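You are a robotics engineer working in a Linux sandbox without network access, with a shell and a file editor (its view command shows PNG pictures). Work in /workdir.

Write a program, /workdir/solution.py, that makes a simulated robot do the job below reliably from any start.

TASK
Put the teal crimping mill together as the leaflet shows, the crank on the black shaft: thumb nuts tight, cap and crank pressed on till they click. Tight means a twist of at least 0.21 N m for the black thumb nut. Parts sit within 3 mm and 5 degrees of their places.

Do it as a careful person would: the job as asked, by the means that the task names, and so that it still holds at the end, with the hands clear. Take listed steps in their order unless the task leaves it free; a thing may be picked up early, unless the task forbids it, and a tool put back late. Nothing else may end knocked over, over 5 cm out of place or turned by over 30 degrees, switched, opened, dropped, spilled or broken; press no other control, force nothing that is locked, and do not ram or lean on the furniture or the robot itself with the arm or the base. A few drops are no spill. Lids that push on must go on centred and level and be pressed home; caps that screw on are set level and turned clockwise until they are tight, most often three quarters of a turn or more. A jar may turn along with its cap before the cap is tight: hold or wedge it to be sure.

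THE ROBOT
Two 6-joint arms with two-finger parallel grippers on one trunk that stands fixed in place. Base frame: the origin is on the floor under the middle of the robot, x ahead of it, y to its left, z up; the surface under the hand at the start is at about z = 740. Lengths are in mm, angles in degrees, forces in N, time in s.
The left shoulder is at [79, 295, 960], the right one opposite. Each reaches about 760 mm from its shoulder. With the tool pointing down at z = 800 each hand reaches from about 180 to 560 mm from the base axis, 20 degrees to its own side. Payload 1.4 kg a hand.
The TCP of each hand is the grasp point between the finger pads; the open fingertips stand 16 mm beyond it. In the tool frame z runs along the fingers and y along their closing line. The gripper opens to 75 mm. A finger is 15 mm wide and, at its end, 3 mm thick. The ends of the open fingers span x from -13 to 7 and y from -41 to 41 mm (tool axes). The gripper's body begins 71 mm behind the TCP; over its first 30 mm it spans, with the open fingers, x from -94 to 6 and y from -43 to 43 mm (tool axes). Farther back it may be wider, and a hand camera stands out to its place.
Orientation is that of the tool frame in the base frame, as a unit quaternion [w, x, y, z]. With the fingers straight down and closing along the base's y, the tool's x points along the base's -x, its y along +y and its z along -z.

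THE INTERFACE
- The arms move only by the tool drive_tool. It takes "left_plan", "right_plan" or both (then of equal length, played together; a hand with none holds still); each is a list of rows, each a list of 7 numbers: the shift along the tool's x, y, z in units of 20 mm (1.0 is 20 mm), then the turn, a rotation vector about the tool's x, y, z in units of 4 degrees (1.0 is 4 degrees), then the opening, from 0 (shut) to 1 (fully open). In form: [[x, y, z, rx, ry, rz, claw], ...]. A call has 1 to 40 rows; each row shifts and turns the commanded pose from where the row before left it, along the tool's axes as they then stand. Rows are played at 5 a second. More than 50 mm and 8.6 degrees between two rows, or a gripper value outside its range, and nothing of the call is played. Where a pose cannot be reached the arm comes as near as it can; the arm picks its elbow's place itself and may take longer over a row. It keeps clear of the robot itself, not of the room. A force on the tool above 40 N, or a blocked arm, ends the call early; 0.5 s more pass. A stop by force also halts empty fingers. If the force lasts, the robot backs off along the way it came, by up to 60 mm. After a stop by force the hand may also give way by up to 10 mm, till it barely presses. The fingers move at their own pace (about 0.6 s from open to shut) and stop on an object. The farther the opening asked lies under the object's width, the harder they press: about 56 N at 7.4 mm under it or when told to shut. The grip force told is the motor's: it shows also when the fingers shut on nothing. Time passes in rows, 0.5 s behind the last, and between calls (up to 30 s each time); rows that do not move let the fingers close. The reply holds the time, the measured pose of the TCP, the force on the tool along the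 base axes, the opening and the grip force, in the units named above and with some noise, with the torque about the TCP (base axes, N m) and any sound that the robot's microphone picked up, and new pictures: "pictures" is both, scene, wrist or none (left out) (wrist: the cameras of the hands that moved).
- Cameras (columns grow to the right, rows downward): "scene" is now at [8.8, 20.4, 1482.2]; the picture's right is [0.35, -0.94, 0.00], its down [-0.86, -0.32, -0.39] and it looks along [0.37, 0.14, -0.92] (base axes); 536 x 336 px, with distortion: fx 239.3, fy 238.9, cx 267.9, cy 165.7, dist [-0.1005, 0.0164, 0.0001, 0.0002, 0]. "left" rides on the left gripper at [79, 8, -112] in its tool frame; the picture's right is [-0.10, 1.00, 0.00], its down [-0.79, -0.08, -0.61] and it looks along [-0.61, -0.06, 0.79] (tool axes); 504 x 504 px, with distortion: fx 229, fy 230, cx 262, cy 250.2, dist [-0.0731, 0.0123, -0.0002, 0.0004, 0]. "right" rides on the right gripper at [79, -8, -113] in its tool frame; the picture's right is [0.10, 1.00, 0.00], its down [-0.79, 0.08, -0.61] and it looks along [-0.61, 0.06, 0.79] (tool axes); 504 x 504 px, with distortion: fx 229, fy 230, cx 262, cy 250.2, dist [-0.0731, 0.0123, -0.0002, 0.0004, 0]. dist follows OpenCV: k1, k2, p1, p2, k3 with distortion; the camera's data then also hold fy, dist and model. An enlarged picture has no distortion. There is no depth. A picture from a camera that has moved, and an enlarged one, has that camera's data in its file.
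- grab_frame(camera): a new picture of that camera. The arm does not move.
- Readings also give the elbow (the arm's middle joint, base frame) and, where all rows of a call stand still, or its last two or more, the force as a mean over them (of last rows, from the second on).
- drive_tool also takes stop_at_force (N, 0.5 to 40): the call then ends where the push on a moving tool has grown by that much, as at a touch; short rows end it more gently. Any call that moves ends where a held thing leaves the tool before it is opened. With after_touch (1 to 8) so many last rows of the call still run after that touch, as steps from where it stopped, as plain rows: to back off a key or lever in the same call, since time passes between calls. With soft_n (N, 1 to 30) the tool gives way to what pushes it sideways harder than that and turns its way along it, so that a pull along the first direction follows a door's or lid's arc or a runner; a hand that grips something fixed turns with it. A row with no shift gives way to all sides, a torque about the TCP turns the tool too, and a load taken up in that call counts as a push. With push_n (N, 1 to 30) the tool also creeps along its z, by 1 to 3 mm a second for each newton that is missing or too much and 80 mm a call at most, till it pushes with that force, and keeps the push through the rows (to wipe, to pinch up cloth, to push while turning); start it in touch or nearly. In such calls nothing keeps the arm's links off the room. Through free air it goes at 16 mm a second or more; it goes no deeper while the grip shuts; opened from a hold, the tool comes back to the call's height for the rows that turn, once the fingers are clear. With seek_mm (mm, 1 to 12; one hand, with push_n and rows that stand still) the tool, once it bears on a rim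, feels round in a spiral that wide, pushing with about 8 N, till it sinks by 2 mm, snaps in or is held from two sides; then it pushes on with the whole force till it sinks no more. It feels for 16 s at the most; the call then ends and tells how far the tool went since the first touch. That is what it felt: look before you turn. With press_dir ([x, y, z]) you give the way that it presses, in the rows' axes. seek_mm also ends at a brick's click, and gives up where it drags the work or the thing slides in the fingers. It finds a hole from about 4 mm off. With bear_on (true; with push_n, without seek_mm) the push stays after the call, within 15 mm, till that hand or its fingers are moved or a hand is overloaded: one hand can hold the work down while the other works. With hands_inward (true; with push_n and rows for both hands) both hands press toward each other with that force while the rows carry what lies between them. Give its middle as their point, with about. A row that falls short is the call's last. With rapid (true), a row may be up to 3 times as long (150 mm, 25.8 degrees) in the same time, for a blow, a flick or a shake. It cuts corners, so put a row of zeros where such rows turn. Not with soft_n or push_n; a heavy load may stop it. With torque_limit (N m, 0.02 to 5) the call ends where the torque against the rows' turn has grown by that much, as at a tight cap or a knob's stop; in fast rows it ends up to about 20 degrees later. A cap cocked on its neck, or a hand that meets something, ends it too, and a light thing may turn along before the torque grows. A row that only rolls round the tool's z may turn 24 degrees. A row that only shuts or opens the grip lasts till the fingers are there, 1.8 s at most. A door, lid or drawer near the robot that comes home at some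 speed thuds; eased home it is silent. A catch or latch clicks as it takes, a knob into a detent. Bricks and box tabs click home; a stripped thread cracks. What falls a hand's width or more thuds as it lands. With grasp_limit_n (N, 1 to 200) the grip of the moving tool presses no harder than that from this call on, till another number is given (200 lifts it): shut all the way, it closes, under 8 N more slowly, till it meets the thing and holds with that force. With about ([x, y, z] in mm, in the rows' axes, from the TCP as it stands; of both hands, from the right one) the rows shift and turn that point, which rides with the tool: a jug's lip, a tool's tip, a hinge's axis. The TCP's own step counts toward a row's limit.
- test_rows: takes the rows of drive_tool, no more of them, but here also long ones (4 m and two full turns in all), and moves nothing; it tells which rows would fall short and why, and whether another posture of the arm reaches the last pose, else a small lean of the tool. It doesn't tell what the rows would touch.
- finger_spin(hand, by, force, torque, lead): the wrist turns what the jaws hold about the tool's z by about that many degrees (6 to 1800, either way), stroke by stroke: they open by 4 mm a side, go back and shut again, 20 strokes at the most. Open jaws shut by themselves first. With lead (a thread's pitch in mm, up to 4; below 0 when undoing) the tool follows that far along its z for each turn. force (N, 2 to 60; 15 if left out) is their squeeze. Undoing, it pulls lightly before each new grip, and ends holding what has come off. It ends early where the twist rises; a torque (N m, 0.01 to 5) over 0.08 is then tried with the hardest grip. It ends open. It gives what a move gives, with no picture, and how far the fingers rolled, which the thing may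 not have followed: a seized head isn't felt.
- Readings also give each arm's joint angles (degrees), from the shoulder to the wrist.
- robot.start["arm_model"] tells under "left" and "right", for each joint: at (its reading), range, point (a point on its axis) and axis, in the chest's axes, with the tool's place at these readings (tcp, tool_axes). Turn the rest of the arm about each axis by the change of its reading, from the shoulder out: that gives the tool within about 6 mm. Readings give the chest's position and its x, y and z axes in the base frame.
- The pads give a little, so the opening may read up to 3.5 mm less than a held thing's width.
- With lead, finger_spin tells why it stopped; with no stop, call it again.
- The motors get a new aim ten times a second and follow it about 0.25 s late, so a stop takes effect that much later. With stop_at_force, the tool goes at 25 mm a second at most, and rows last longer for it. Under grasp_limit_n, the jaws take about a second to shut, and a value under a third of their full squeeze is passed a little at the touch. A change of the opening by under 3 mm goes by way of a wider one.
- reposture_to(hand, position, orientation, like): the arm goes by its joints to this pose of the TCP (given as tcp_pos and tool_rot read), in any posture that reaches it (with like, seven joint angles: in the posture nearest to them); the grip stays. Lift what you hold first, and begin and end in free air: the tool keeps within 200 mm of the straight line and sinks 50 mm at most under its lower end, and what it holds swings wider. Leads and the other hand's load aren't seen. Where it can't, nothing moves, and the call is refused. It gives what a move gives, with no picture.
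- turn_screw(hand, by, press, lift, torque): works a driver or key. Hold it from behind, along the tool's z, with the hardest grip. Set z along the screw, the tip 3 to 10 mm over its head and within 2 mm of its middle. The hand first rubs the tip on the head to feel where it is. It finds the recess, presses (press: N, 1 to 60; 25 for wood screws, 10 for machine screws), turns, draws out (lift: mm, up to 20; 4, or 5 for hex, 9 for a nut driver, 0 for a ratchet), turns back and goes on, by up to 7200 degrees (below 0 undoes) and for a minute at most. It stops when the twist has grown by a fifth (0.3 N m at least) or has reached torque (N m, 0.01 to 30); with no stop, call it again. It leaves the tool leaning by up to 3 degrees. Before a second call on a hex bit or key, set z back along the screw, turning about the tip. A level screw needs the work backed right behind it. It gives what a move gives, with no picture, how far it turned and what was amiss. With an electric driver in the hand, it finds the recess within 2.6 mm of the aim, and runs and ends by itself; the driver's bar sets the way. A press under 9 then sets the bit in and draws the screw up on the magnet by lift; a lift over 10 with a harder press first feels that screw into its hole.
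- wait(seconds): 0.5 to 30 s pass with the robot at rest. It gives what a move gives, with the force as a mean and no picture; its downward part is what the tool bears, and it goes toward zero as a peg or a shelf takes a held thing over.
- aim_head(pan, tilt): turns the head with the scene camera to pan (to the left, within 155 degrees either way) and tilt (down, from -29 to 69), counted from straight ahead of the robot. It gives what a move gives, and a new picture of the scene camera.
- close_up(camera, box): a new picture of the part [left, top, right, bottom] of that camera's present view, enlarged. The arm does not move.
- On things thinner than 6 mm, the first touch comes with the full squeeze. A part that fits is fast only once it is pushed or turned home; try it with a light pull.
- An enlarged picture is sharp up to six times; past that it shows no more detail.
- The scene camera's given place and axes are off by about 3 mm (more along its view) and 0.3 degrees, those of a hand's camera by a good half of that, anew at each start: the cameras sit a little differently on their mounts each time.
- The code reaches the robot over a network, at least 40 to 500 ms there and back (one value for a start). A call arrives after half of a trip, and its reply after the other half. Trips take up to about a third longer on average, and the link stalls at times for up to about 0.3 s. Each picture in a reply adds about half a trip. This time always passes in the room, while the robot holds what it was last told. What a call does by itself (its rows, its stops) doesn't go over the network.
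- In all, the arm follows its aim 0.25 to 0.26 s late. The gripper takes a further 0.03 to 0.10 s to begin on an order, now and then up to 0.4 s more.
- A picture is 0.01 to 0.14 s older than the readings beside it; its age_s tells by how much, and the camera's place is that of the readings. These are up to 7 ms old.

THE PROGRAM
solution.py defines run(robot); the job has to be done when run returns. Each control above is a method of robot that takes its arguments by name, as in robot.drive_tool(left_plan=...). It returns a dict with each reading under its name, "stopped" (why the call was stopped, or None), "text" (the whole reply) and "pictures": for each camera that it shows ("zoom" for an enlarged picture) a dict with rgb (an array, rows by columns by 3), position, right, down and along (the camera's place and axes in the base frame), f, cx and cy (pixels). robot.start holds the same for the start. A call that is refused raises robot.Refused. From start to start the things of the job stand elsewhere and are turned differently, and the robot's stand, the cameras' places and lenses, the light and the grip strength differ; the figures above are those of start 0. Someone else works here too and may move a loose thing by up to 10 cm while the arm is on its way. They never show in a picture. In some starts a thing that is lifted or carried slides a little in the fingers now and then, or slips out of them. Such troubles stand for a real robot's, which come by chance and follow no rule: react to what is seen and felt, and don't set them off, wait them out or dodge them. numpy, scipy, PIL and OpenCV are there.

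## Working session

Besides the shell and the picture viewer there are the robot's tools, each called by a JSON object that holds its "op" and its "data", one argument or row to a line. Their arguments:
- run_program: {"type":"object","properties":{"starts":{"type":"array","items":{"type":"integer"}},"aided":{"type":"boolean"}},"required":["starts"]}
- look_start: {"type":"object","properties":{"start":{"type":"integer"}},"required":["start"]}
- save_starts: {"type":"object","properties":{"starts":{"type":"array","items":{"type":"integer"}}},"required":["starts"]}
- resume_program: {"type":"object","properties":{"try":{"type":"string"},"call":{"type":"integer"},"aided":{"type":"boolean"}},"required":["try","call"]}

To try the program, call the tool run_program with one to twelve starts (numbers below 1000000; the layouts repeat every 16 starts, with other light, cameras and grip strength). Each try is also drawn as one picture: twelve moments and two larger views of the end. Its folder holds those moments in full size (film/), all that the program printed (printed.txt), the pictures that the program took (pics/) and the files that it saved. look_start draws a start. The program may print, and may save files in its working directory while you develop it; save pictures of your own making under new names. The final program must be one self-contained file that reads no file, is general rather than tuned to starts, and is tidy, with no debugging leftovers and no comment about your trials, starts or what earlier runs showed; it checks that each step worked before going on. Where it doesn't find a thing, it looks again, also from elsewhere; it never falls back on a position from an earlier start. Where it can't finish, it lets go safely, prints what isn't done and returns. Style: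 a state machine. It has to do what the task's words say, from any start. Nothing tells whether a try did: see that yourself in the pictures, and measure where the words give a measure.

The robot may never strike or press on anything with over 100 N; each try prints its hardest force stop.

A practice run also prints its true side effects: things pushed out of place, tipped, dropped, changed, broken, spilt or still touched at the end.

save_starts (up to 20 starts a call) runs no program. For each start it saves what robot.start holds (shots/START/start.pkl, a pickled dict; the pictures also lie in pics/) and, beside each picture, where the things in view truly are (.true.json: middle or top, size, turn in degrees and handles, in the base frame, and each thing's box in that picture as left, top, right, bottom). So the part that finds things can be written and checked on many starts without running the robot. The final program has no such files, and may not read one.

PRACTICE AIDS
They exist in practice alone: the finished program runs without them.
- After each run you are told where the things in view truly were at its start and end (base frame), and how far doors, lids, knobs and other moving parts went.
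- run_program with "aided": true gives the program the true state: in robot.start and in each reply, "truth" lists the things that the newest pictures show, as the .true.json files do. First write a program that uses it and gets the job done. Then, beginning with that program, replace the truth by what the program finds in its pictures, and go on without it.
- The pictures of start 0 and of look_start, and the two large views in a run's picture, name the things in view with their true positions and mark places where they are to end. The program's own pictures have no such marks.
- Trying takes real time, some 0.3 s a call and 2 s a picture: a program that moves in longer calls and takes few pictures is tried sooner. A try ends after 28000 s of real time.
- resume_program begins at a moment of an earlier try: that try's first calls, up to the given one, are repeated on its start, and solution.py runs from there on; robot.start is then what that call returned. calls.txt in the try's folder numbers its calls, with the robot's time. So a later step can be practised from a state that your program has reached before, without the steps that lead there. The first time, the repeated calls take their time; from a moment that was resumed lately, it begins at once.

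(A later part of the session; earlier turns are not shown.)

```bash
cd /workdir; ls; ls dev dev/src; wc -l dev/src/*.py
```

```text
__pycache__
dev
pics
runs
shots
solution.py
start0
dev:
base0.py
base1.py
base2.py
cam.py
dbg.py
dbgmk.sh
errmodel.py
exp_tilt.py
explore_probe.py
explore_survey.py
fit0.py
geo_mill.py
mk.sh
mock.py
mont.py
ov.sh
pk.py
r.sh
shapefit.py
shapefit2.py
src
sub.py
t2.py
t_fits.py
t_plan.py
t_show.py
t_stitch.py
t_survey.py
tr.sh
trace.py
w.py

dev/src:
a_math.py
b_kin.py
c_vision.py
d_parts.py
e_survey.py
f_arm.py
g_plan.py
h_job.py
    96 dev/src/a_math.py
    67 dev/src/b_kin.py
   394 dev/src/c_vision.py
   112 dev/src/d_parts.py
   144 dev/src/e_survey.py
   290 dev/src/f_arm.py
   277 dev/src/g_plan.py
   764 dev/src/h_job.py
  2144 total
```

```bash
cd /workdir; cat dev/src/a_math.py dev/src/b_kin.py dev/src/d_parts.py dev/src/e_survey.py
```

```text
"""Assemble the teal crimping mill with two arms, guided by the head and hand cameras."""
import itertools
import math

import cv2
import numpy as np
from scipy.spatial.transform import Rotation

# ---------------------------------------------------------------- geometry

BENCH = 740.0
UP = np.array([0.0, 0.0, 1.0])


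def unit(v):
    v = np.asarray(v, float)
    return v / (np.linalg.norm(v, axis=-1, keepdims=True) + 1e-12)


def frame(rot=None, pos=(0, 0, 0)):
    pose = np.eye(4)
    if rot is not None:
        pose[:3, :3] = rot
    pose[:3, 3] = pos
    return pose


def shift(x=0.0, y=0.0, z=0.0):
    return frame(None, (x, y, z))


def rotation(vec):
    """Rotation matrix of a rotation vector given in degrees."""
    return cv2.Rodrigues(np.radians(np.asarray(vec, float)))[0]


def turn(x=0.0, y=0.0, z=0.0):
    return frame(rotation((x, y, z)))


def rotvec(rot):
    return Rotation.from_matrix(rot[:3, :3]).as_rotvec(degrees=True)


def inverse(pose):
    return frame(pose[:3, :3].T, -pose[:3, :3].T @ pose[:3, 3])


def apply(pose, points):
    return np.asarray(points, float) @ pose[:3, :3].T + pose[:3, 3]


def nudged(pose, step):
    """The pose shifted by step[:3] and turned about its own origin by step[3:], in the outer axes."""
    return frame(rotation(step[3:6]) @ pose[:3, :3], pose[:3, 3] + step[:3])


def difference(a, b):
    """The step that takes pose b to pose a."""
    return np.r_[a[:3, 3] - b[:3, 3], rotvec(a[:3, :3] @ b[:3, :3].T)]


def steps(a, b, length, degrees):
    """Poses from after a up to b, no farther apart than the length and the degrees."""
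    step = difference(b, a)
    count = int(max(np.linalg.norm(step[:3]) / length, np.linalg.norm(step[3:]) / degrees)) + 1
    return [nudged(a, step * (k + 1) / count) for k in range(count)]


def in_line(eye, points, height):
    """Where the lines from an eye through points come to a height."""
    return eye + (points - eye) * (height - eye[2]) / (points[..., 2:] - eye[2])


def nearest_rotation(matrix):
    u, _, v = np.linalg.svd(matrix)
    return u @ v


def angle(a, b):
    return math.degrees(math.acos(np.clip(unit(a) @ unit(b), -1, 1)))


def heading(vec):
    return math.degrees(math.atan2(vec[1], vec[0]))


def wrap(degrees):
    return (degrees + 180) % 360 - 180


def tool_pose(pos, yaw=0.0, tilt=0.0):
    """Fingers down, leaning by tilt toward the heading yaw, with the closing line level."""
    return shift(*pos) @ turn(z=yaw) @ turn(y=180 - tilt)


# -------------------------------------------------------------- kinematics

class Kinematics:
    """Closed-form model of one arm: swing, shoulder, elbow, wrist pitch, wrist yaw, roll."""

    JOINTS = [0, 1, 3, 4, 5, 6]
    STRAIGHT = np.array([0, 0, 90, 0, 90, 0.0])

    def __init__(self, model, chest):
        self.points = apply(chest, np.array(model["point"])[self.JOINTS])
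        self.axes = unit(np.array(model["axis"])[self.JOINTS]) @ chest[:3, :3].T
        self.at = np.array(model["at"])[self.JOINTS]
        self.tool = chest @ frame(nearest_rotation(np.array(model["tool_axes"]).T), model["tcp"])
        self.low, self.high = np.array(model["range"])[self.JOINTS].T
        tool, axes, points = self.chain(self.STRAIGHT)
        self.side = -np.sign(axes[0][2])
        self.base = np.r_[points[0][:2], points[1][2]]
        self.offset = points[1][0] - points[0][0]
        self.upper = points[2][2] - points[1][2]
        self.fore = (points[3] - points[2])[[0, 2]]
        self.link = points[4][0] - points[3][0]
        self.wrist = apply(inverse(tool), [points[4][0], points[5][1], points[5][2]])

    def chain(self, q):
        """Tool pose, joint axes and a point on each axis."""
        rot, pos, axes, points = np.eye(3), np.zeros(3), [], []
        for point, axis, change in zip(self.points, self.axes, q - self.at):
            axes.append(rot @ axis)
            points.append(rot @ point + pos)
            step = rotation(axis * change)
            pos = pos + rot @ (point - step @ point)
            rot = rot @ step
        return frame(rot, pos) @ self.tool, np.array(axes), np.array(points)

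    def forward(self, q):
        return self.chain(q)[0]

    def solve(self, poses):
        """Joint angles for tool poses, with the elbow and wrist-pitch points; NaN out of reach."""
        x, z = poses[..., :3, 0], poses[..., :3, 2]
        wrist = poses[..., :3, :3] @ self.wrist + poses[..., :3, 3] - self.base
        swing = np.arctan2(wrist[..., 1], wrist[..., 0])
        out = np.stack([np.cos(swing), np.sin(swing), 0 * swing], -1)
        across = np.cross(UP, out)
        pitch = np.arctan2(-z[..., 2], (z * out).sum(-1))
        yaw = np.arcsin(np.clip((z * across).sum(-1), -1, 1))
        normal = np.sin(pitch)[..., None] * out + np.cos(pitch)[..., None] * UP
        roll = np.arctan2((np.cross(-normal, x) * z).sum(-1), -(normal * x).sum(-1))
        r = np.hypot(wrist[..., 0], wrist[..., 1]) - self.offset - self.link * np.cos(pitch)
        h = wrist[..., 2] + self.link * np.sin(pitch)
        span, fore = np.hypot(r, h), np.hypot(*self.fore)
        with np.errstate(invalid="ignore"):
            lean = np.arctan2(r, h) - np.arccos((span ** 2 + self.upper ** 2 - fore ** 2) / (2 * span * self.upper))
        er, eh = self.upper * np.sin(lean), self.upper * np.cos(lean)
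        dip = np.arctan2(eh - h, r - er) + math.atan2(self.fore[1], self.fore[0])
        q = np.stack([-self.side * swing, lean, dip - lean, pitch - dip, self.side * yaw, -self.side * roll], -1)
        elbow = self.base + out * (er + self.offset)[..., None] + UP * eh[..., None]
        knuckle = self.base + out * (r + self.offset)[..., None] + UP * h[..., None]
        return np.degrees(q) + self.STRAIGHT, elbow, knuckle

    def margin(self, q):
        """Degrees left to the nearest end of a joint or to the stretched elbow."""
        room = np.minimum(q - self.low, self.high - q)
        room[..., 2] = np.minimum(room[..., 2], (q[..., 2] - 22) / 2)
        return np.nan_to_num(room.min(-1), nan=-99)


# ------------------------------------------------------------------- parts

ROLLER_Y, POST_Y = 15.0, 64.0
BASE_TOP, POST_TOP, STUD_TOP, BRIDGE_TOP, BUSH_SEAT = 16.0, 87.0, 107.0, 95.0, 8.0


class Kind:
    """A kind of part: its solids, its symmetry about z, and how it may rest.

    It can be put down in any of its stages; it only falls into an odd rest; a holder keeps it upright over the bench.
    """

    def __init__(self, name, paint, solids, stages, symmetry=0, radius=10.0, holder=0.0, odd=()):
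        self.name, self.paint, self.solids, self.symmetry, self.radius = name, paint, solids, symmetry, radius
        eyes = [np.array([x, y, 500.0]) for x, y in ((500, 0), (0, 500))]
        self.points = np.vstack([solid.edges(eye)[:, :3] for solid in solids for eye in eyes])
        self.middle = self.mark = (self.points.min(0) + self.points.max(0)) / 2
        self.size = np.linalg.norm(self.points - self.middle, axis=1).max()
        self.balls = np.array([(*solid.at, z, radius) for solid in solids if isinstance(solid, Drum)
                               for radius in [max(solid.radii)] if solid.high - solid.low > 2 * radius
                               for z in np.arange(solid.high - 0.6 * radius, solid.low, -radius)]).reshape(-1, 4)
        self.stages = [self.resting(turn(*rest)) for rest in stages]
        self.rests = [shift(z=holder)] * bool(holder) + self.stages + [self.resting(turn(*rest)) for rest in odd]
        self.laid_out = self.rests[:2 if symmetry == 360 else 1]

    def resting(self, pose):
        """The pose shifted to lie on the plane z = 0 with its middle over the origin."""
        return shift(*-apply(pose, self.middle)[:2], -apply(pose, self.points)[:, 2].min()) @ pose

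    def lowest(self, pose):
        return apply(pose, self.points)[:, 2].min()

    def squared(self, pose):
        """A round part's pose, spun about its axis so that its x axis is level."""
        if self.symmetry or abs(pose[2, 2]) > 0.95:
            return pose
        return pose @ turn(z=-math.degrees(math.atan2(pose[2, 0], pose[2, 1])))

    def yaws(self, rest, step):
        """The turns about the vertical that make this rest look different."""
        period = self.symmetry if abs(rest[2, 2]) > 0.99 else 360
        return np.arange(0, max(period, 1), step)


def bored(paint, radius, height, at=(0, 0)):
    return [Bore(paint, radius, height, at), Bore(paint, radius, 0, at, facing=-1)]


def roller(paint, length):
    return [Drum("grey", 14.25, 18, 78.2, slack=0.5), Drum(paint, 2.65, 0, 2, top=4, rims=(True, False)),
            Drum(paint, 4, 2, 18, rims=(False, False)), Drum(paint, 4, 78.2, length - 2, rims=(False, False)),
            Drum(paint, 4, length - 2, length, top=2.65, rims=(False, True))]


UPRIGHT, FLIPPED, LYING = (0, 0, 0), (180, 0, 0), (90, 0, 0)
MILL = Kind("base", "teal", [
    Block("teal", (-40.1, -85, 0.1), (40.1, 85, 15.8), trim=3), Block("teal", (-12.3, -105.5, 0), (12.3, 105.5, 2.7)),
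    *(solid for side in (-1, 1) for solid in (
        Bore("teal", 7.45, BASE_TOP, (0, side * ROLLER_Y)), Drum("grey", 8.94, BASE_TOP, POST_TOP, (0, side * POST_Y)),
        Drum("grey", 3.9, POST_TOP, STUD_TOP - 1.5, (0, side * POST_Y), rims=(True, False)),
        Drum("grey", 3.9, STUD_TOP - 1.5, STUD_TOP, (0, side * POST_Y), top=2.95, rims=(False, True))))], [UPRIGHT], 180, 45)
BUSH = Kind("brass bush", "brass", [
    Drum("brass", 11, 8, 17.45), Drum("brass", 11, 17.45, 18, top=10.45, rims=(False, True)),
    Drum("brass", 7.1, 0, 8, rims=(True, False)), *bored("brass", 4.3, 18)],
    [UPRIGHT, FLIPPED, LYING, (64, 0, 0)])
SILVER = Kind("silver shafted roller", "grey", roller("grey", 111.7), [LYING], radius=16)
BLACK = Kind("black shafted roller", "black", roller("black", 121), [LYING], radius=9, holder=8)
BLACK.mark = np.array([0, 0, 100.0])
BRIDGE = Kind("bridge bar", "teal", [
    Block("teal", (-16, -78.6, 0.1), (16, 78.6, 8), trim=3.5),
    *(rim for y in (-POST_Y, -ROLLER_Y, ROLLER_Y, POST_Y) for rim in bored("teal", 4.66, 8, (0, y)))],
    [UPRIGHT], 180, 45, holder=18)
NUT = Kind("thumb nut", "black", [
    Drum("black", 13.6, 5.15, 16, slack=0.6), Drum("black", 7.7, 0, 5.15, rims=(True, False)),
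    *bored("black", 4.37, 16)], [UPRIGHT, FLIPPED, LYING], radius=13, odd=[(40, 0, 0)])
GEAR = Kind("gear", "grey", [
    Drum("grey", 14.7, 0, 6, slack=0.9), Drum("grey", 8.96, 6, 15.52), *bored("grey", 4.37, 15.92)],
    [UPRIGHT, FLIPPED, (118, 0, 0)], radius=13)
CAP = Kind("shaft cap", "red", [
    Drum("red", 7.97, 0.25, 11.2), Drum("red", 7.97, 11.2, 12.85, top=6, rims=(False, False)),
    Bore("red", 4.3, 0, facing=-1)], [UPRIGHT, FLIPPED, LYING], radius=8)
CRANK = Kind("crank", "red", [
    Drum("red", 9, 0, 18, rims=(True, False)), Block("red", (-8, -7.7, 18), (52, 7.7, 23), trim=2, slack=0.4),
    Drum("brown", 6.1, 23, 33, (44, 0), top=9, rims=(False, False), slack=0.3),
    Drum("brown", 9.1, 33, 48, (44, 0), top=8.3, rims=(False, True), slack=0.5), Bore("red", 4.3, 0, facing=-1)],
    [LYING, (-90, 0, 0)], 360, 22, odd=[(0, 22.7, 0), (0, 209.6, 0)])


class Part:
    """One part and where it is believed to be.

    It is seen if the last survey showed it, and propped if it lies on something else than the bench or the mill.
    While its way of lying is only a guess from afar, glimpsed_from holds the place of that camera.
    """

    def __init__(self, kind):
        self.kind, self.pose, self.glimpsed_from = kind, None, None
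        self.mounted = self.seen = self.propped = False

    def doubt_pose(self):
        if self.pose is not None and self.glimpsed_from is None:
            self.glimpsed_from = self.middle + 700 * UP

    @property
    def body(self):
        return self.kind.solids, self.pose

    @property
    def middle(self):
        return apply(self.pose, self.kind.middle)


# ------------------------------------------------------------------ survey

WORK_AREA = np.array([[x, y, BENCH] for x in (150, 690) for y in (-480, 480)])
BENCH_COLOUR = np.array([190.0, 182.0, 155.0])
ALIKE, NEAR_ALIKE = 0.27, 0.22


def stitch(tiles):
    """One large picture from enlarged pictures of the same view."""
    focal = min(tile["f"] for tile in tiles)
    spans = np.array([(np.array([[1, 1], tile["rgb"].shape[1::-1]]) - 1 - [tile["cx"], tile["cy"]]) * focal / tile["f"]
                      for tile in tiles])
    low = spans[:, 0].min(0) + 14
    width, height = (spans[:, 1].max(0) - 14 - low).astype(int)
    rgb = np.zeros((height, width, 3), np.uint8)
    for tile, span in zip(tiles, spans):
        warp = np.c_[np.eye(2) * focal / tile["f"], span[0] - low]
        cv2.warpAffine(tile["rgb"], warp, (width, height), rgb, cv2.INTER_LINEAR, cv2.BORDER_TRANSPARENT)
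    return {**tiles[0], "rgb": rgb, "f": focal, "cx": -low[0], "cy": -low[1]}


def disc(radius):
    return cv2.getStructuringElement(cv2.MORPH_ELLIPSE, (2 * radius + 1, 2 * radius + 1))


def likeness(view, kind, fit, others):
    """How much the picture looks like this kind of part at the fitted pose, from 0 to 1."""
    outline, still = Outline(view, kind.solids, fit.pose, others), np.zeros((1, 6))
    if outline.count < 25:
        return 0.0
    edges = outline.scores(view, still, max(1.5, 0.5 * np.median(outline.scale)))[0]
    return math.sqrt(fit.support * edges) * (0.4 + 0.6 * filled(view, kind.solids, fit.pose, still)[0])


def best_fit(view, kind, guesses, priors, others, keep=3, tries=300):
    """The best fit among guesses of a part's pose, as its likeness, the fit and the index of the guess."""
    random, ranked, fits = np.random.default_rng(1), [], []
    for index, (pose, prior) in enumerate(zip(guesses, priors)):
        outline = Outline(view, kind.solids, pose, others)
        if outline.count >= 12:
            steps = random.standard_normal((tries, prior.shape[1])) @ prior.T
            reach = max(1.5, (1 + kind.radius / 15) * np.median(outline.scale))
            scores = outline.scores(view, steps, reach) + 0.6 * filled(view, kind.solids, pose, steps)
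            ranked.append((scores.max(), nudged(pose, steps[scores.argmax()]), index))
    for _, pose, index in sorted(ranked, key=lambda entry: -entry[0])[:keep]:
        fit = align([view], kind.solids, pose, priors[index] * 0.5, others, 2 * tries)
        fits.append((likeness(view, kind, fit, others), fit, index))
    return max(fits, key=lambda entry: entry[0], default=(0.0, None, None))


def set_down(kind, pose, rest, eye):
    """The pose levelled like a resting one and slid along the line of sight to its height."""
    level = turn(z=rotvec(pose @ inverse(rest))[2]) @ rest
    middle = in_line(eye, apply(pose, kind.middle), apply(rest, kind.middle)[2])
    return shift(*(middle - apply(level, kind.middle))) @ level


class Survey:
    """The bench as a camera sees it from above: where the parts are, what is free and what else stands there."""

    def __init__(self, view, room):
        self.view, self.room = view, room
        middle = view.rgb[view.size[1] // 5:-view.size[1] // 5, view.size[0] // 4:-view.size[0] // 4].reshape(-1, 3)
        view.rgb *= BENCH_COLOUR / np.median(middle[middle[:, 0] >= np.percentile(middle[:, 0], 20)], 0)
        self.rgb = rgb = cv2.GaussianBlur(view.rgb, (0, 0), 1.2)
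        edges = sum(contrast(np.roll(rgb, 2, axis), np.roll(rgb, -2, axis)) ** 2 for axis in (0, 1)) ** 0.5
        self.edges = edges
        shade = rgb.sum(-1) / BENCH_COLOUR.sum()
        tint = np.linalg.norm(rgb / (shade[..., None] + 0.01) - BENCH_COLOUR, axis=-1)
        plain = cv2.morphologyEx(np.uint8((edges < 0.3) & (tint < 22) & (shade > 0.4)), cv2.MORPH_OPEN, disc(5))
        _, labels, stats, _ = cv2.connectedComponentsWithStats(plain, connectivity=4)
        self.bare = view.bare = np.float32(labels == 1 + stats[1:, cv2.CC_STAT_AREA].argmax())
        dark = np.uint8((shade < 0.6) & (labels == 0) & (paint_map(rgb, "teal") < 0.9))
        _, bands = cv2.connectedComponents(cv2.morphologyEx(dark, cv2.MORPH_OPEN, np.ones((9, 201))))
        view.masked = cv2.dilate(np.uint8(np.isin(bands, bands[-1]) & (bands > 0)), disc(2)) > 0
        if view.screens:
            spots = self.ground(np.argwhere(np.ones(shade.shape))[:, ::-1])
            view.masked |= hidden(view.screens, spots, view.eye).reshape(shade.shape)

    def ground(self, pixels):
        """The points of the bench that lie behind pixels."""
        view = self.view
        rays = np.c_[(pixels - view.centre) / view.focal, np.ones(len(pixels))]
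        return in_line(view.eye, apply(view.pose, rays), BENCH)

    def covered(self, bodies, border):
        """The pixels that show any of the bodies."""
        mask = np.zeros(self.bare.shape, np.uint8)
        for solids, pose in bodies:
            for solid in solids:
                points = solid.edges(apply(inverse(pose), self.view.eye))[:, :3]
                if len(points):
                    cv2.fillConvexPoly(mask, cv2.convexHull(np.int32(self.view.project(apply(pose, points)))), 1)
        return cv2.dilate(mask, disc(border)) > 0

    def seeds(self, kind, others, count):
        """Pixels in the middle of patches of the part's paint, on the bench or on a teal plate."""
        taken = [([solid for solid in solids if solid.paint != "teal" or kind.paint == "teal"], pose)
                 for solids, pose in others]
        evidence = paint_map(self.rgb, kind.paint) * (1 - self.bare) * ~self.covered(taken, 3)
        if kind.paint == "grey":
            evidence = evidence * self.edges * (1 - paint_map(self.rgb, "wood"))
        evidence = np.float32(evidence * ~self.view.masked)
        blobs = cv2.GaussianBlur(evidence, (0, 0), 0.9 * kind.radius)
        blobs -= cv2.GaussianBlur(evidence, (0, 0), 2.2 * kind.radius)
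        rows, columns = np.nonzero((blobs >= cv2.dilate(blobs, np.ones((15, 15)))) & (blobs > 0.01))
        inland = cv2.distanceTransform(np.uint8((self.bare == 0) & ~self.covered(others, 0)), cv2.DIST_L2, 3)
        order = np.argsort(-(blobs / (1 + (inland / (15 + 1.5 * kind.radius)) ** 4))[rows, columns])[:count]
        return np.c_[columns, rows][order]

    def stands_free(self, kind, pose, others):
        """Loose parts lie on the open bench; a match in the midst of other things counts for less."""
        whole = 0.3 + 0.7 * self.view.shows(apply(pose, kind.points)).mean()
        if kind in (MILL, BRIDGE, BLACK):
            return whole
        ring = self.covered([(kind.solids, pose)], 22) & ~self.covered([(kind.solids, pose), *others], 9)
        ring &= ~self.view.masked
        inside = self.rgb[self.covered([(kind.solids, pose)], 1)]
        gaudy = paint_map(inside, "brass").sum() / (1 + len(inside)) if kind.paint == "grey" else 0
        free = 0.6 + 0.4 * ramp((50 + self.bare[ring].sum()) / (50 + ring.sum()), 0.25, 0.7)
        return whole * free * ramp(gaudy, 0.15, 0.02)

    def confirms(self, part):
        """Whether the part still lies where it is believed to be."""
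        others = self.room.bodies(part)
        fit = align([self.view], part.kind.solids, part.pose, spread(3, 3, 1, 0.5, 0.5, 2), others, 600)
        moved = np.linalg.norm(apply(fit.pose, part.kind.middle) - part.middle)
        return moved < 8 and likeness(self.view, part.kind, fit, others) > ALIKE

    def find(self, kind, rests, skip):
        """Fits of this kind of part, the best first, as (score, pose); the parts to skip are not in the way."""
        found, others, eye = [], self.room.bodies(*skip), self.view.eye
        prior = spread(9, 9, 2, 0.5, 0.5, 7) if kind.radius > 15 else spread(3.5, 3.5, 1, 0.5, 0.5, 7)
        if kind is CRANK:
            prior = spread(8, 8, 5, 3, 3, 8)
        for spot in self.ground(self.seeds(kind, others, 3 if kind.paint == "teal" else 6)):
            guesses = self.room.resting_poses(kind, rests, eye, spot, skip)
            score, fit, index = best_fit(self.view, kind, guesses, [prior] * len(guesses), others)
            if fit:
                pose = set_down(kind, fit.pose, guesses[index], eye)
                found.append((score * self.stands_free(kind, fit.pose, others), pose))
        return sorted(found, key=lambda entry: -entry[0])
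```

```bash
cd /workdir; cat dev/src/c_vision.py
```

```text
# ------------------------------------------------------------------ shapes

def segment(a, b, outward, count):
    """Rows of point, tangent and outward direction along a straight edge."""
    a, b = np.asarray(a, float), np.asarray(b, float)
    along = (np.arange(count) + 0.5)[:, None] / count
    return np.c_[a + (b - a) * along, np.tile(np.r_[unit(b - a), outward], (count, 1))]


def circle(centre, radius, count):
    turns = (np.arange(count) + 0.5) * 2 * np.pi / count
    out = np.c_[np.cos(turns), np.sin(turns), 0 * turns]
    return np.c_[np.asarray(centre) + radius * out, np.cross(UP, out), out]


class Drum:
    """An upright cylinder or blunt cone; slack tells how far flutes or teeth stand out of it and sink into it."""

    def __init__(self, paint, radius, low, high, at=(0, 0), top=None, slack=0.0, rims=(True, True)):
        self.paint, self.low, self.high, self.slack, self.rims = paint, low, high, slack, rims
        self.radii = (radius, radius if top is None else top)
        self.at = np.array(at, float)
        levels = np.linspace(low, high, int(4 + (high - low) / 10))[1:-1]
        self.core = np.vstack([circle([*at, z], 0.7 * min(self.radii), 6)[:, :3] for z in levels])

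    def edges(self, eye):
        rows = []
        toward = eye[:2] - self.at
        for radius, z, shown in zip(self.radii, (self.low, self.high), self.rims):
            if shown:
                rows.append(circle([*self.at, z], radius, int(12 + radius * (1.4 + 4 * min(self.slack, 0.7)))))
        spread = math.acos(min(1, np.mean(self.radii) / np.linalg.norm(toward)))
        for side in (-1, 1):
            bearing = math.atan2(toward[1], toward[0]) + side * spread
            out = np.array([math.cos(bearing), math.sin(bearing), 0])
            ends = [np.r_[self.at, z] + out * (r + 0.8 * self.slack) for r, z in zip(self.radii, (self.low, self.high))]
            rows.append(segment(*ends, out, int(2 + (self.high - self.low) / 5)))
        return np.vstack(rows)

    def hides(self, points, eye):
        ray, start = eye - points, points[:, :2] - self.at
        a, b = (ray[:, :2] ** 2).sum(1) + 1e-12, (start * ray[:, :2]).sum(1)
        root = b * b - a * ((start ** 2).sum(1) - (min(self.radii) - 0.1) ** 2)
        half = np.sqrt(np.maximum(root, 0))
        lid = (np.array([[self.low + 0.1], [self.high - 0.1]]) - points[:, 2]) / (ray[:, 2] + 1e-9)
        enter = np.maximum(np.maximum((-b - half) / a, lid.min(0)), 0)
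        return (root > 0) & (enter < np.minimum(np.minimum((half - b) / a, lid.max(0)), 1))

    def distance(self, points):
        side = np.linalg.norm(points[..., :2] - self.at, axis=-1) - max(self.radii) - self.slack
        lid = np.maximum(self.low - points[..., 2], points[..., 2] - self.high)
        return np.minimum(np.maximum(side, lid), 0) + np.hypot(np.maximum(side, 0), np.maximum(lid, 0))


class Bore:
    """The rim of a hole in a face that looks up (facing 1) or down (facing -1)."""

    slack, core = 0.0, np.zeros((0, 3))

    def __init__(self, paint, radius, z, at=(0, 0), facing=1):
        self.paint, self.radius, self.centre, self.facing = paint, radius, np.r_[at, z], facing

    def edges(self, eye):
        rows = circle(self.centre, self.radius, int(12 + 1.4 * self.radius))
        rows[:, 6:] *= -1
        return rows if (eye[2] - self.centre[2]) * self.facing > 0 else rows[:0]

    def hides(self, points, eye):
        return np.zeros(len(points), bool)

    def distance(self, points):
        return np.full(points.shape[:-1], np.inf)


class Wire(Bore):
    """A straight edge alone, with the way out of the material."""

    def __init__(self, paint, start, end, outward, count):
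        self.paint, self.rows = paint, segment(start, end, unit(outward), count)

    def edges(self, eye):
        return self.rows


class Convex:
    """The points that lie behind every one of the planes; used to tell what is hidden."""

    def __init__(self, normals, offsets):
        self.normals, self.offsets = np.asarray(normals, float), np.asarray(offsets, float)

    def hides(self, points, eye):
        depth = self.offsets - 0.1 - points @ self.normals.T
        rate = (eye - points) @ self.normals.T + 1e-9
        enter = np.where(rate < 0, depth / rate, 0).max(1)
        return np.maximum(enter, 0) < np.where(rate > 0, depth / rate, 1).min(1)


class Block(Convex):
    """A box; its edges are left out within trim of the corners."""

    def __init__(self, paint, low, high, trim=1.0, slack=0.0):
        self.paint, self.trim, self.slack = paint, trim, slack
        self.low, self.high = np.array(low, float), np.array(high, float)
        super().__init__(np.r_[np.eye(3), -np.eye(3)], np.r_[self.high, -self.low])
        ticks = [np.linspace(a + 2, b - 2, int(1 + (b - a) / 12)) for a, b in zip(low[:2], high[:2])]
        self.core = np.array([(x, y, (low[2] + high[2]) / 2) for x in ticks[0] for y in ticks[1]])

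    def edges(self, eye):
        rows, middle, half = [], (self.low + self.high) / 2, (self.high - self.low) / 2
        for axis in np.flatnonzero(half > self.trim + 2):
            for signs in ((1, 1), (1, -1), (-1, 1), (-1, -1)):
                out = np.insert(np.array(signs, float), axis, 0)
                reach = np.eye(3)[axis] * (half[axis] - self.trim)
                centre = middle + out * half
                rows.append(segment(centre - reach, centre + reach, unit(out), int(2 + half[axis] / 4)))
        return np.vstack(rows)

    def distance(self, points):
        gap = np.maximum(self.low - points, points - self.high)
        return np.minimum(gap.max(-1), 0) + np.linalg.norm(np.maximum(gap, 0), axis=-1)


class Moved:
    """A solid at another place in the frame of its body."""

    def __init__(self, solid, offset):
        self.solid, self.offset = solid, np.array(offset, float)
        self.paint, self.slack, self.core = solid.paint, math.hypot(solid.slack, 0.3), solid.core + offset

    def edges(self, eye):
        return self.solid.edges(eye - self.offset) + np.r_[self.offset, np.zeros(6)]

    def hides(self, points, eye):
        return self.solid.hides(points - self.offset, eye - self.offset)


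def hidden(bodies, points, eye):
    """Which points the (solids, pose) bodies hide from the eye."""
    result = np.zeros(len(points), bool)
    for solids, pose in bodies:
        back = inverse(pose)
        local, local_eye = apply(back, points), apply(back, eye)
        for solid in solids:
            result |= solid.hides(local, local_eye)
    return result


# ------------------------------------------------------------------ vision

FAINT, PRIOR_WEIGHT = 0.02, 0.004


def ramp(value, zero, one):
    return np.clip((value - zero) / (one - zero), 0, 1)


def paint_map(rgb, paint):
    """How well each colour suits the paint, from 0 to 1."""
    r, g, b = rgb[..., 0] + 3.0, rgb[..., 1] + 3.0, rgb[..., 2] + 3.0
    bright = np.maximum(np.maximum(r, g), b)
    grey = np.minimum(np.minimum(r, g), b) / bright
    if paint == "teal":
        return ramp(np.minimum(g, b) / r, 1.1, 1.35) * ramp(g / b, 0.65, 0.8)
    if paint == "brass":
        return ramp(b / g, 0.56, 0.42) * ramp(g / r, 0.5, 0.6) * ramp(g / r, 2.2, 1.6)
    if paint == "red":
        return ramp(g / r, 0.54, 0.42) * ramp(b / g, 1.6, 1.3) * ramp(b / g, 0.5, 0.65)
    if paint == "brown":
        return ramp(g / r, 0.38, 0.48) * ramp(g / r, 0.85, 0.7) * ramp(bright, 170, 130) * ramp(b / g, 0.5, 0.65)
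    if paint == "wood":
        return ramp(b / r, 0.68, 0.56) * ramp(g / r, 0.55, 0.64) * ramp(g / r, 0.95, 0.87)
    if paint == "black":
        return ramp(bright, 105, 70) * ramp(grey, 0.5, 0.7)
    return ramp(bright, 35, 60) * ramp(grey, 0.45, 0.6)


class View:
    """A picture with its lens, the place of its camera and what stands in front of the scene."""

    def __init__(self, picture):
        self.rgb = picture["rgb"].astype(np.float32)
        self.size = np.array(self.rgb.shape[1::-1])
        self.focal = np.array([picture["f"], picture.get("fy", picture["f"])])
        self.centre = np.array([picture["cx"], picture["cy"]]) - 0.5
        self.dist = np.array(picture.get("dist", np.zeros(5)), float)
        axes = np.array([picture["right"], picture["down"], picture["along"]]).T
        self.pose = frame(nearest_rotation(axes), picture["position"])
        self.screens = []
        self.bare = np.zeros(self.rgb.shape[:2], np.float32)
        self.masked = np.zeros(self.rgb.shape[:2], bool)
        self.blurs, self.fields = {}, {}

    @property
    def eye(self):
        return self.pose[:3, 3]

    def project(self, points):
        local = apply(inverse(self.pose), points)
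        depth = np.maximum(local[..., 2], 1e-3)
        x, y = local[..., 0] / depth, local[..., 1] / depth
        r, k = np.minimum(x * x + y * y, 4), self.dist
        gain = 1 + r * (k[0] + r * k[1])
        return np.stack([x * gain + 2 * k[2] * x * y + k[3] * (r + 2 * x * x),
                         y * gain + 2 * k[3] * x * y + k[2] * (r + 2 * y * y)], -1) * self.focal + self.centre

    def shows(self, points, bodies=()):
        """Which points lie in the picture with nothing known in front of them."""
        pixels = self.project(points)
        inside = np.clip(pixels, 2, self.size - 3)
        column, row = inside.astype(int).T
        return (inside == pixels).all(1) & ~self.masked[row, column] & ~hidden([*bodies, *self.screens], points, self.eye)

    def sample(self, pixels, blur=0.6):
        blur = round(2 ** (round(2 * math.log2(max(blur, 0.5))) / 2), 2)
        if blur not in self.blurs:
            self.blurs[blur] = cv2.GaussianBlur(self.rgb, (0, 0), blur)
        return cv2.remap(self.blurs[blur], pixels.astype(np.float32), None, cv2.INTER_LINEAR,
                         borderMode=cv2.BORDER_REPLICATE)

    def ridges(self, pixels, blur):
        """Edges at the pixels, faint and strong ones alike, as the cosine and sine of twice their direction."""
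        if not self.fields:
            light = np.log(cv2.GaussianBlur(self.rgb, (0, 0), 0.9) + 25)
            light = 2 * light - 1.2 * light.mean(-1, keepdims=True)
            x, y = (cv2.Sobel(light, cv2.CV_32F, *order, scale=0.125) for order in ((1, 0), (0, 1)))
            energy = cv2.dilate((x * x + y * y).sum(-1), np.ones((3, 3))) + FAINT ** 2
            self.fields[0] = np.dstack([(x * x - y * y).sum(-1), 2 * (x * y).sum(-1)]) / energy[..., None]
        level = max(1, round(2 * math.log2(max(blur, 0.5)) + 2))
        if level not in self.fields:
            blur = 2 ** (level / 2 - 1)
            self.fields[level] = cv2.GaussianBlur(self.fields[0], (0, 0), blur) * math.hypot(1, blur / 1.2)
        return cv2.remap(self.fields[level], pixels.astype(np.float32), None, cv2.INTER_LINEAR)


def contrast(a, b):
    """Strength of the edge between two colours, from 0 to 1; hue counts more than shade."""
    step, both = a - b, a + b + 20
    length = np.sqrt(np.einsum("...i,...i", both, both))
    shade = np.einsum("...i,...i", step, both) / length
    hue = np.maximum(np.einsum("...i,...i", step, step) - shade ** 2, 0)
    strength = np.sqrt(0.5 * shade ** 2 + 12 * hue) / (0.29 * length + 15)
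    return strength / (strength + 0.3)


class Outline:
    """The visible edge points of a body in a view, and how they move with a small step of the body."""

    def __init__(self, view, solids, pose, others):
        eye = apply(inverse(pose), view.eye)
        rows = [solid.edges(eye) for solid in solids]
        owner = np.concatenate([np.full(len(r), i) for i, r in enumerate(rows)])
        rows = np.vstack(rows)
        points = apply(pose, rows[:, :3])
        keep = view.shows(points, [(solids, pose), *others])
        rows, owner, points = rows[keep], owner[keep], points[keep]
        self.count, self.owner, self.points = len(rows), owner, points
        self.pixels = view.project(points)
        lever = points - pose[:3, 3]
        moves = [np.tile(e, (self.count, 1)) for e in np.eye(3)]
        moves += [np.cross(e, lever) * math.radians(1) for e in np.eye(3)]
        self.motion = np.stack([(view.project(points + 0.1 * m) - self.pixels) * 10 for m in moves], -1)
        tangent = unit(np.einsum("nij,nj->ni", self.motion[..., :3], rows[:, 3:6] @ pose[:3, :3].T))
        outward = np.einsum("nij,nj->ni", self.motion[..., :3], rows[:, 6:] @ pose[:3, :3].T)
        self.tangent = tangent
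        self.normal = tangent[:, ::-1] * [1, -1]
        self.normal *= np.where((self.normal * outward).sum(1) < 0, -1, 1)[:, None]
        self.slope = np.einsum("ni,nij->nj", self.normal, self.motion)
        self.scale = view.focal[0] / np.linalg.norm(points - view.eye, axis=1)
        self.slack = np.array([solids[i].slack for i in owner]) * (self.normal * outward).sum(1)
        self.paints = np.array([solids[i].paint for i in owner])

    def suits(self, colours):
        """Weight of edge points, by the colour found just inside them."""
        weight = np.empty(colours.shape[:-1], np.float32)
        for paint in set(self.paints):
            weight[..., self.paints == paint] = paint_map(colours[..., self.paints == paint, :], paint)
        return 0.15 + 0.85 * weight

    def scores(self, view, steps, reach):
        """Mean edge evidence along the outline for each of the steps."""
        pixels = self.pixels + (steps @ self.motion.reshape(-1, 6).T).reshape(len(steps), -1, 2)
        offset = self.normal * np.hypot(reach, self.slack)[:, None]
        inner, outer = view.sample(pixels - offset, reach / 2), view.sample(pixels + offset, reach / 2)
        deeper = view.sample(pixels - offset - 1.5 * self.normal, reach / 2)
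        return (contrast(inner, outer) * self.suits(deeper)).mean(1)

    def agreement(self, view, steps, blur):
        """For each of the steps, how well edges in the picture run along the outline, from -1 to 1."""
        pixels = self.pixels + (steps @ self.motion.reshape(-1, 6).T).reshape(len(steps), -1, 2)
        x, y = self.normal.T
        weight = 1 / (1 + (self.slack / (0.3 + blur)) ** 2)
        ways = np.float32(np.c_[x * x - y * y, 2 * x * y] * (weight / weight.sum())[:, None])
        return view.ridges(pixels, blur).reshape(len(steps), -1) @ ways.ravel()

    def snap(self, view, reach):
        """Offset of the nearest clear edge along each normal, in pixels, and its strength."""
        span = reach + self.slack.max(initial=0)
        offsets = np.arange(-math.ceil(span) - 2, math.ceil(span) + 2.1, 0.5)
        pixels = self.pixels + offsets[:, None, None] * self.normal
        profile = sum(view.sample(pixels + k * self.tangent) for k in (-1, 0, 1)) / 3
        gradient = np.linalg.norm(profile[3:-1] - profile[1:-3], axis=-1)
        suits = self.suits(view.sample(pixels[:-4] - 1.5 * self.normal))
        strength = contrast(profile[:-4], profile[4:]) * (0.5 + 0.5 * suits)
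        peak = (gradient[1:-1] >= gradient[2:]) & (gradient[1:-1] >= gradient[:-2])
        near = np.exp(-0.5 * (offsets[3:-3, None] / (reach + self.slack)) ** 2)
        best, index = np.argmax(strength[1:-1] * peak * near, 0) + 1, np.arange(self.count)
        a, b, c = (gradient[best + k, index] for k in (-1, 0, 1))
        fine = np.clip(0.25 * (a - c) / (a - 2 * b + c - 1e-6), -0.25, 0.25)
        return offsets[2:-2][best] + fine, strength[best, index] * peak[best - 1, index]


def filled(view, solids, pose, steps):
    """For each small step of a body, how well the picture shows its paints where the body would be."""
    points = apply(pose, np.vstack([solid.core for solid in solids]))
    paints = np.concatenate([np.full(len(solid.core), solid.paint) for solid in solids])
    moved = points + steps[:, None, :3] + np.cross(np.radians(steps[:, None, 3:]), points - pose[:3, 3])
    pixels = view.project(moved).astype(np.float32)
    colours, weight = view.sample(pixels, 1.0), 1 - cv2.remap(view.bare, pixels, None, cv2.INTER_NEAREST)
    for paint in set(paints):
        weight[:, paints == paint] *= paint_map(colours[:, paints == paint], paint)
    shown = view.shows(points)
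    return (weight * shown).sum(1) / max(shown.sum(), 1)


class Fit:
    """Where a body was seen: pose, what the pictures tell about it, and how well its edges were found."""

    def __init__(self, pose, information=None, support=0.0, count=0, surprise=0.0):
        self.pose, self.support, self.count = pose, support, count
        self.merit = support - PRIOR_WEIGHT * surprise
        self.information = np.zeros((6, 6)) if information is None else information


def spread(*sigmas):
    """Prior of a pose as a matrix whose columns are steps of one standard deviation."""
    return np.diag(np.array(sigmas, float))


def about(prior, pose, point):
    """The prior of a pose whose turns go about a point instead of its own origin."""
    return prior + np.r_[np.radians(np.cross(prior[3:].T, pose[:3, 3] - point)).T, 0 * prior[3:]]


def search(view, solids, pose, prior, others, tries):
    """Steps within the prior, well apart from each other, that lay the outline roughly on edges."""
    outline, random, size = Outline(view, solids, pose, others), np.random.default_rng(1), prior.shape[1]
    if outline.count < 8:
        return []
    _, strays, axes = np.linalg.svd(outline.slope @ prior / math.sqrt(outline.count), full_matrices=False)
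    blur = 1.0
    while np.maximum(2.5 * strays / blur, 1).prod() > tries:
        blur *= 1.2
    states = 1.4 * random.standard_normal((tries, size)) * np.minimum(strays / blur, 1) @ axes
    while True:
        scores = outline.agreement(view, states @ prior.T, blur) - PRIOR_WEIGHT * (states ** 2).sum(1)
        states, peaks = states[np.argsort(-scores)], []
        for _ in range(10 if blur > 1.5 else 3):
            peaks += list(states[:1])
            states = states[np.linalg.norm((states - peaks[-1]) @ axes.T * strays, axis=1) > 1.5 + blur]
        if blur <= 1.5:
            return peaks
        jumps = random.standard_normal((tries // 20, 1, size)) / np.hypot(strays / blur * 1.5, 2) @ axes
        states, blur = np.vstack([peaks, *(peaks + jumps)]), blur / 1.5


def refine(views, solids, pose, prior, others, state):
    """Draw the outline onto the nearest edges, starting from a step within the prior."""
    for reach in (3.0, 2.5, 2.0, 1.5, 1.5):
        outlines = [(view, Outline(view, solids, nudged(pose, prior @ state), others)) for view in views]
        outlines = [(view, outline) for view, outline in outlines if outline.count >= 4]
        if not outlines:
            return Fit(pose)
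        offset, strength = np.concatenate([outline.snap(view, reach) for view, outline in outlines], 1)
        slope, scale, slack = (np.concatenate([getattr(outline, key) for _, outline in outlines])
                               for key in ("slope", "scale", "slack"))
        noise = np.hypot(np.hypot(reach / 4, 0.05 * scale), 0.7 * slack)
        step, design = np.zeros(len(state)), slope @ prior
        for _ in range(4):
            miss = (offset - design @ step) / noise
            weight = 0.25 * ramp(strength, 0.05, 0.3) / noise ** 2 / (1 + miss ** 2 / 2)
            step = np.linalg.solve(design.T * weight @ design + np.eye(len(state)),
                                   design.T @ (weight * offset) - state)
        state = state + step
    support = sum(outline.count * outline.agreement(view, (prior @ step)[None], 1.4)[0] for view, outline in outlines)
    support = max(0.0, float(support) / len(slope))
    return Fit(nudged(pose, prior @ state), slope.T * weight @ slope, support, len(slope), state @ state)


def align(views, solids, pose, prior, others=(), tries=1200):
    """Fit a body's outline to the edges in the views, starting from a pose with a prior."""
    states = [np.zeros(prior.shape[1]), *search(views[0], solids, pose, prior, others, tries)]
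    fits = [refine(views, solids, pose, prior, others, state) for state in states]
    return max(fits, key=lambda fit: fit.merit + 0.03 * (fit is fits[0]))
```

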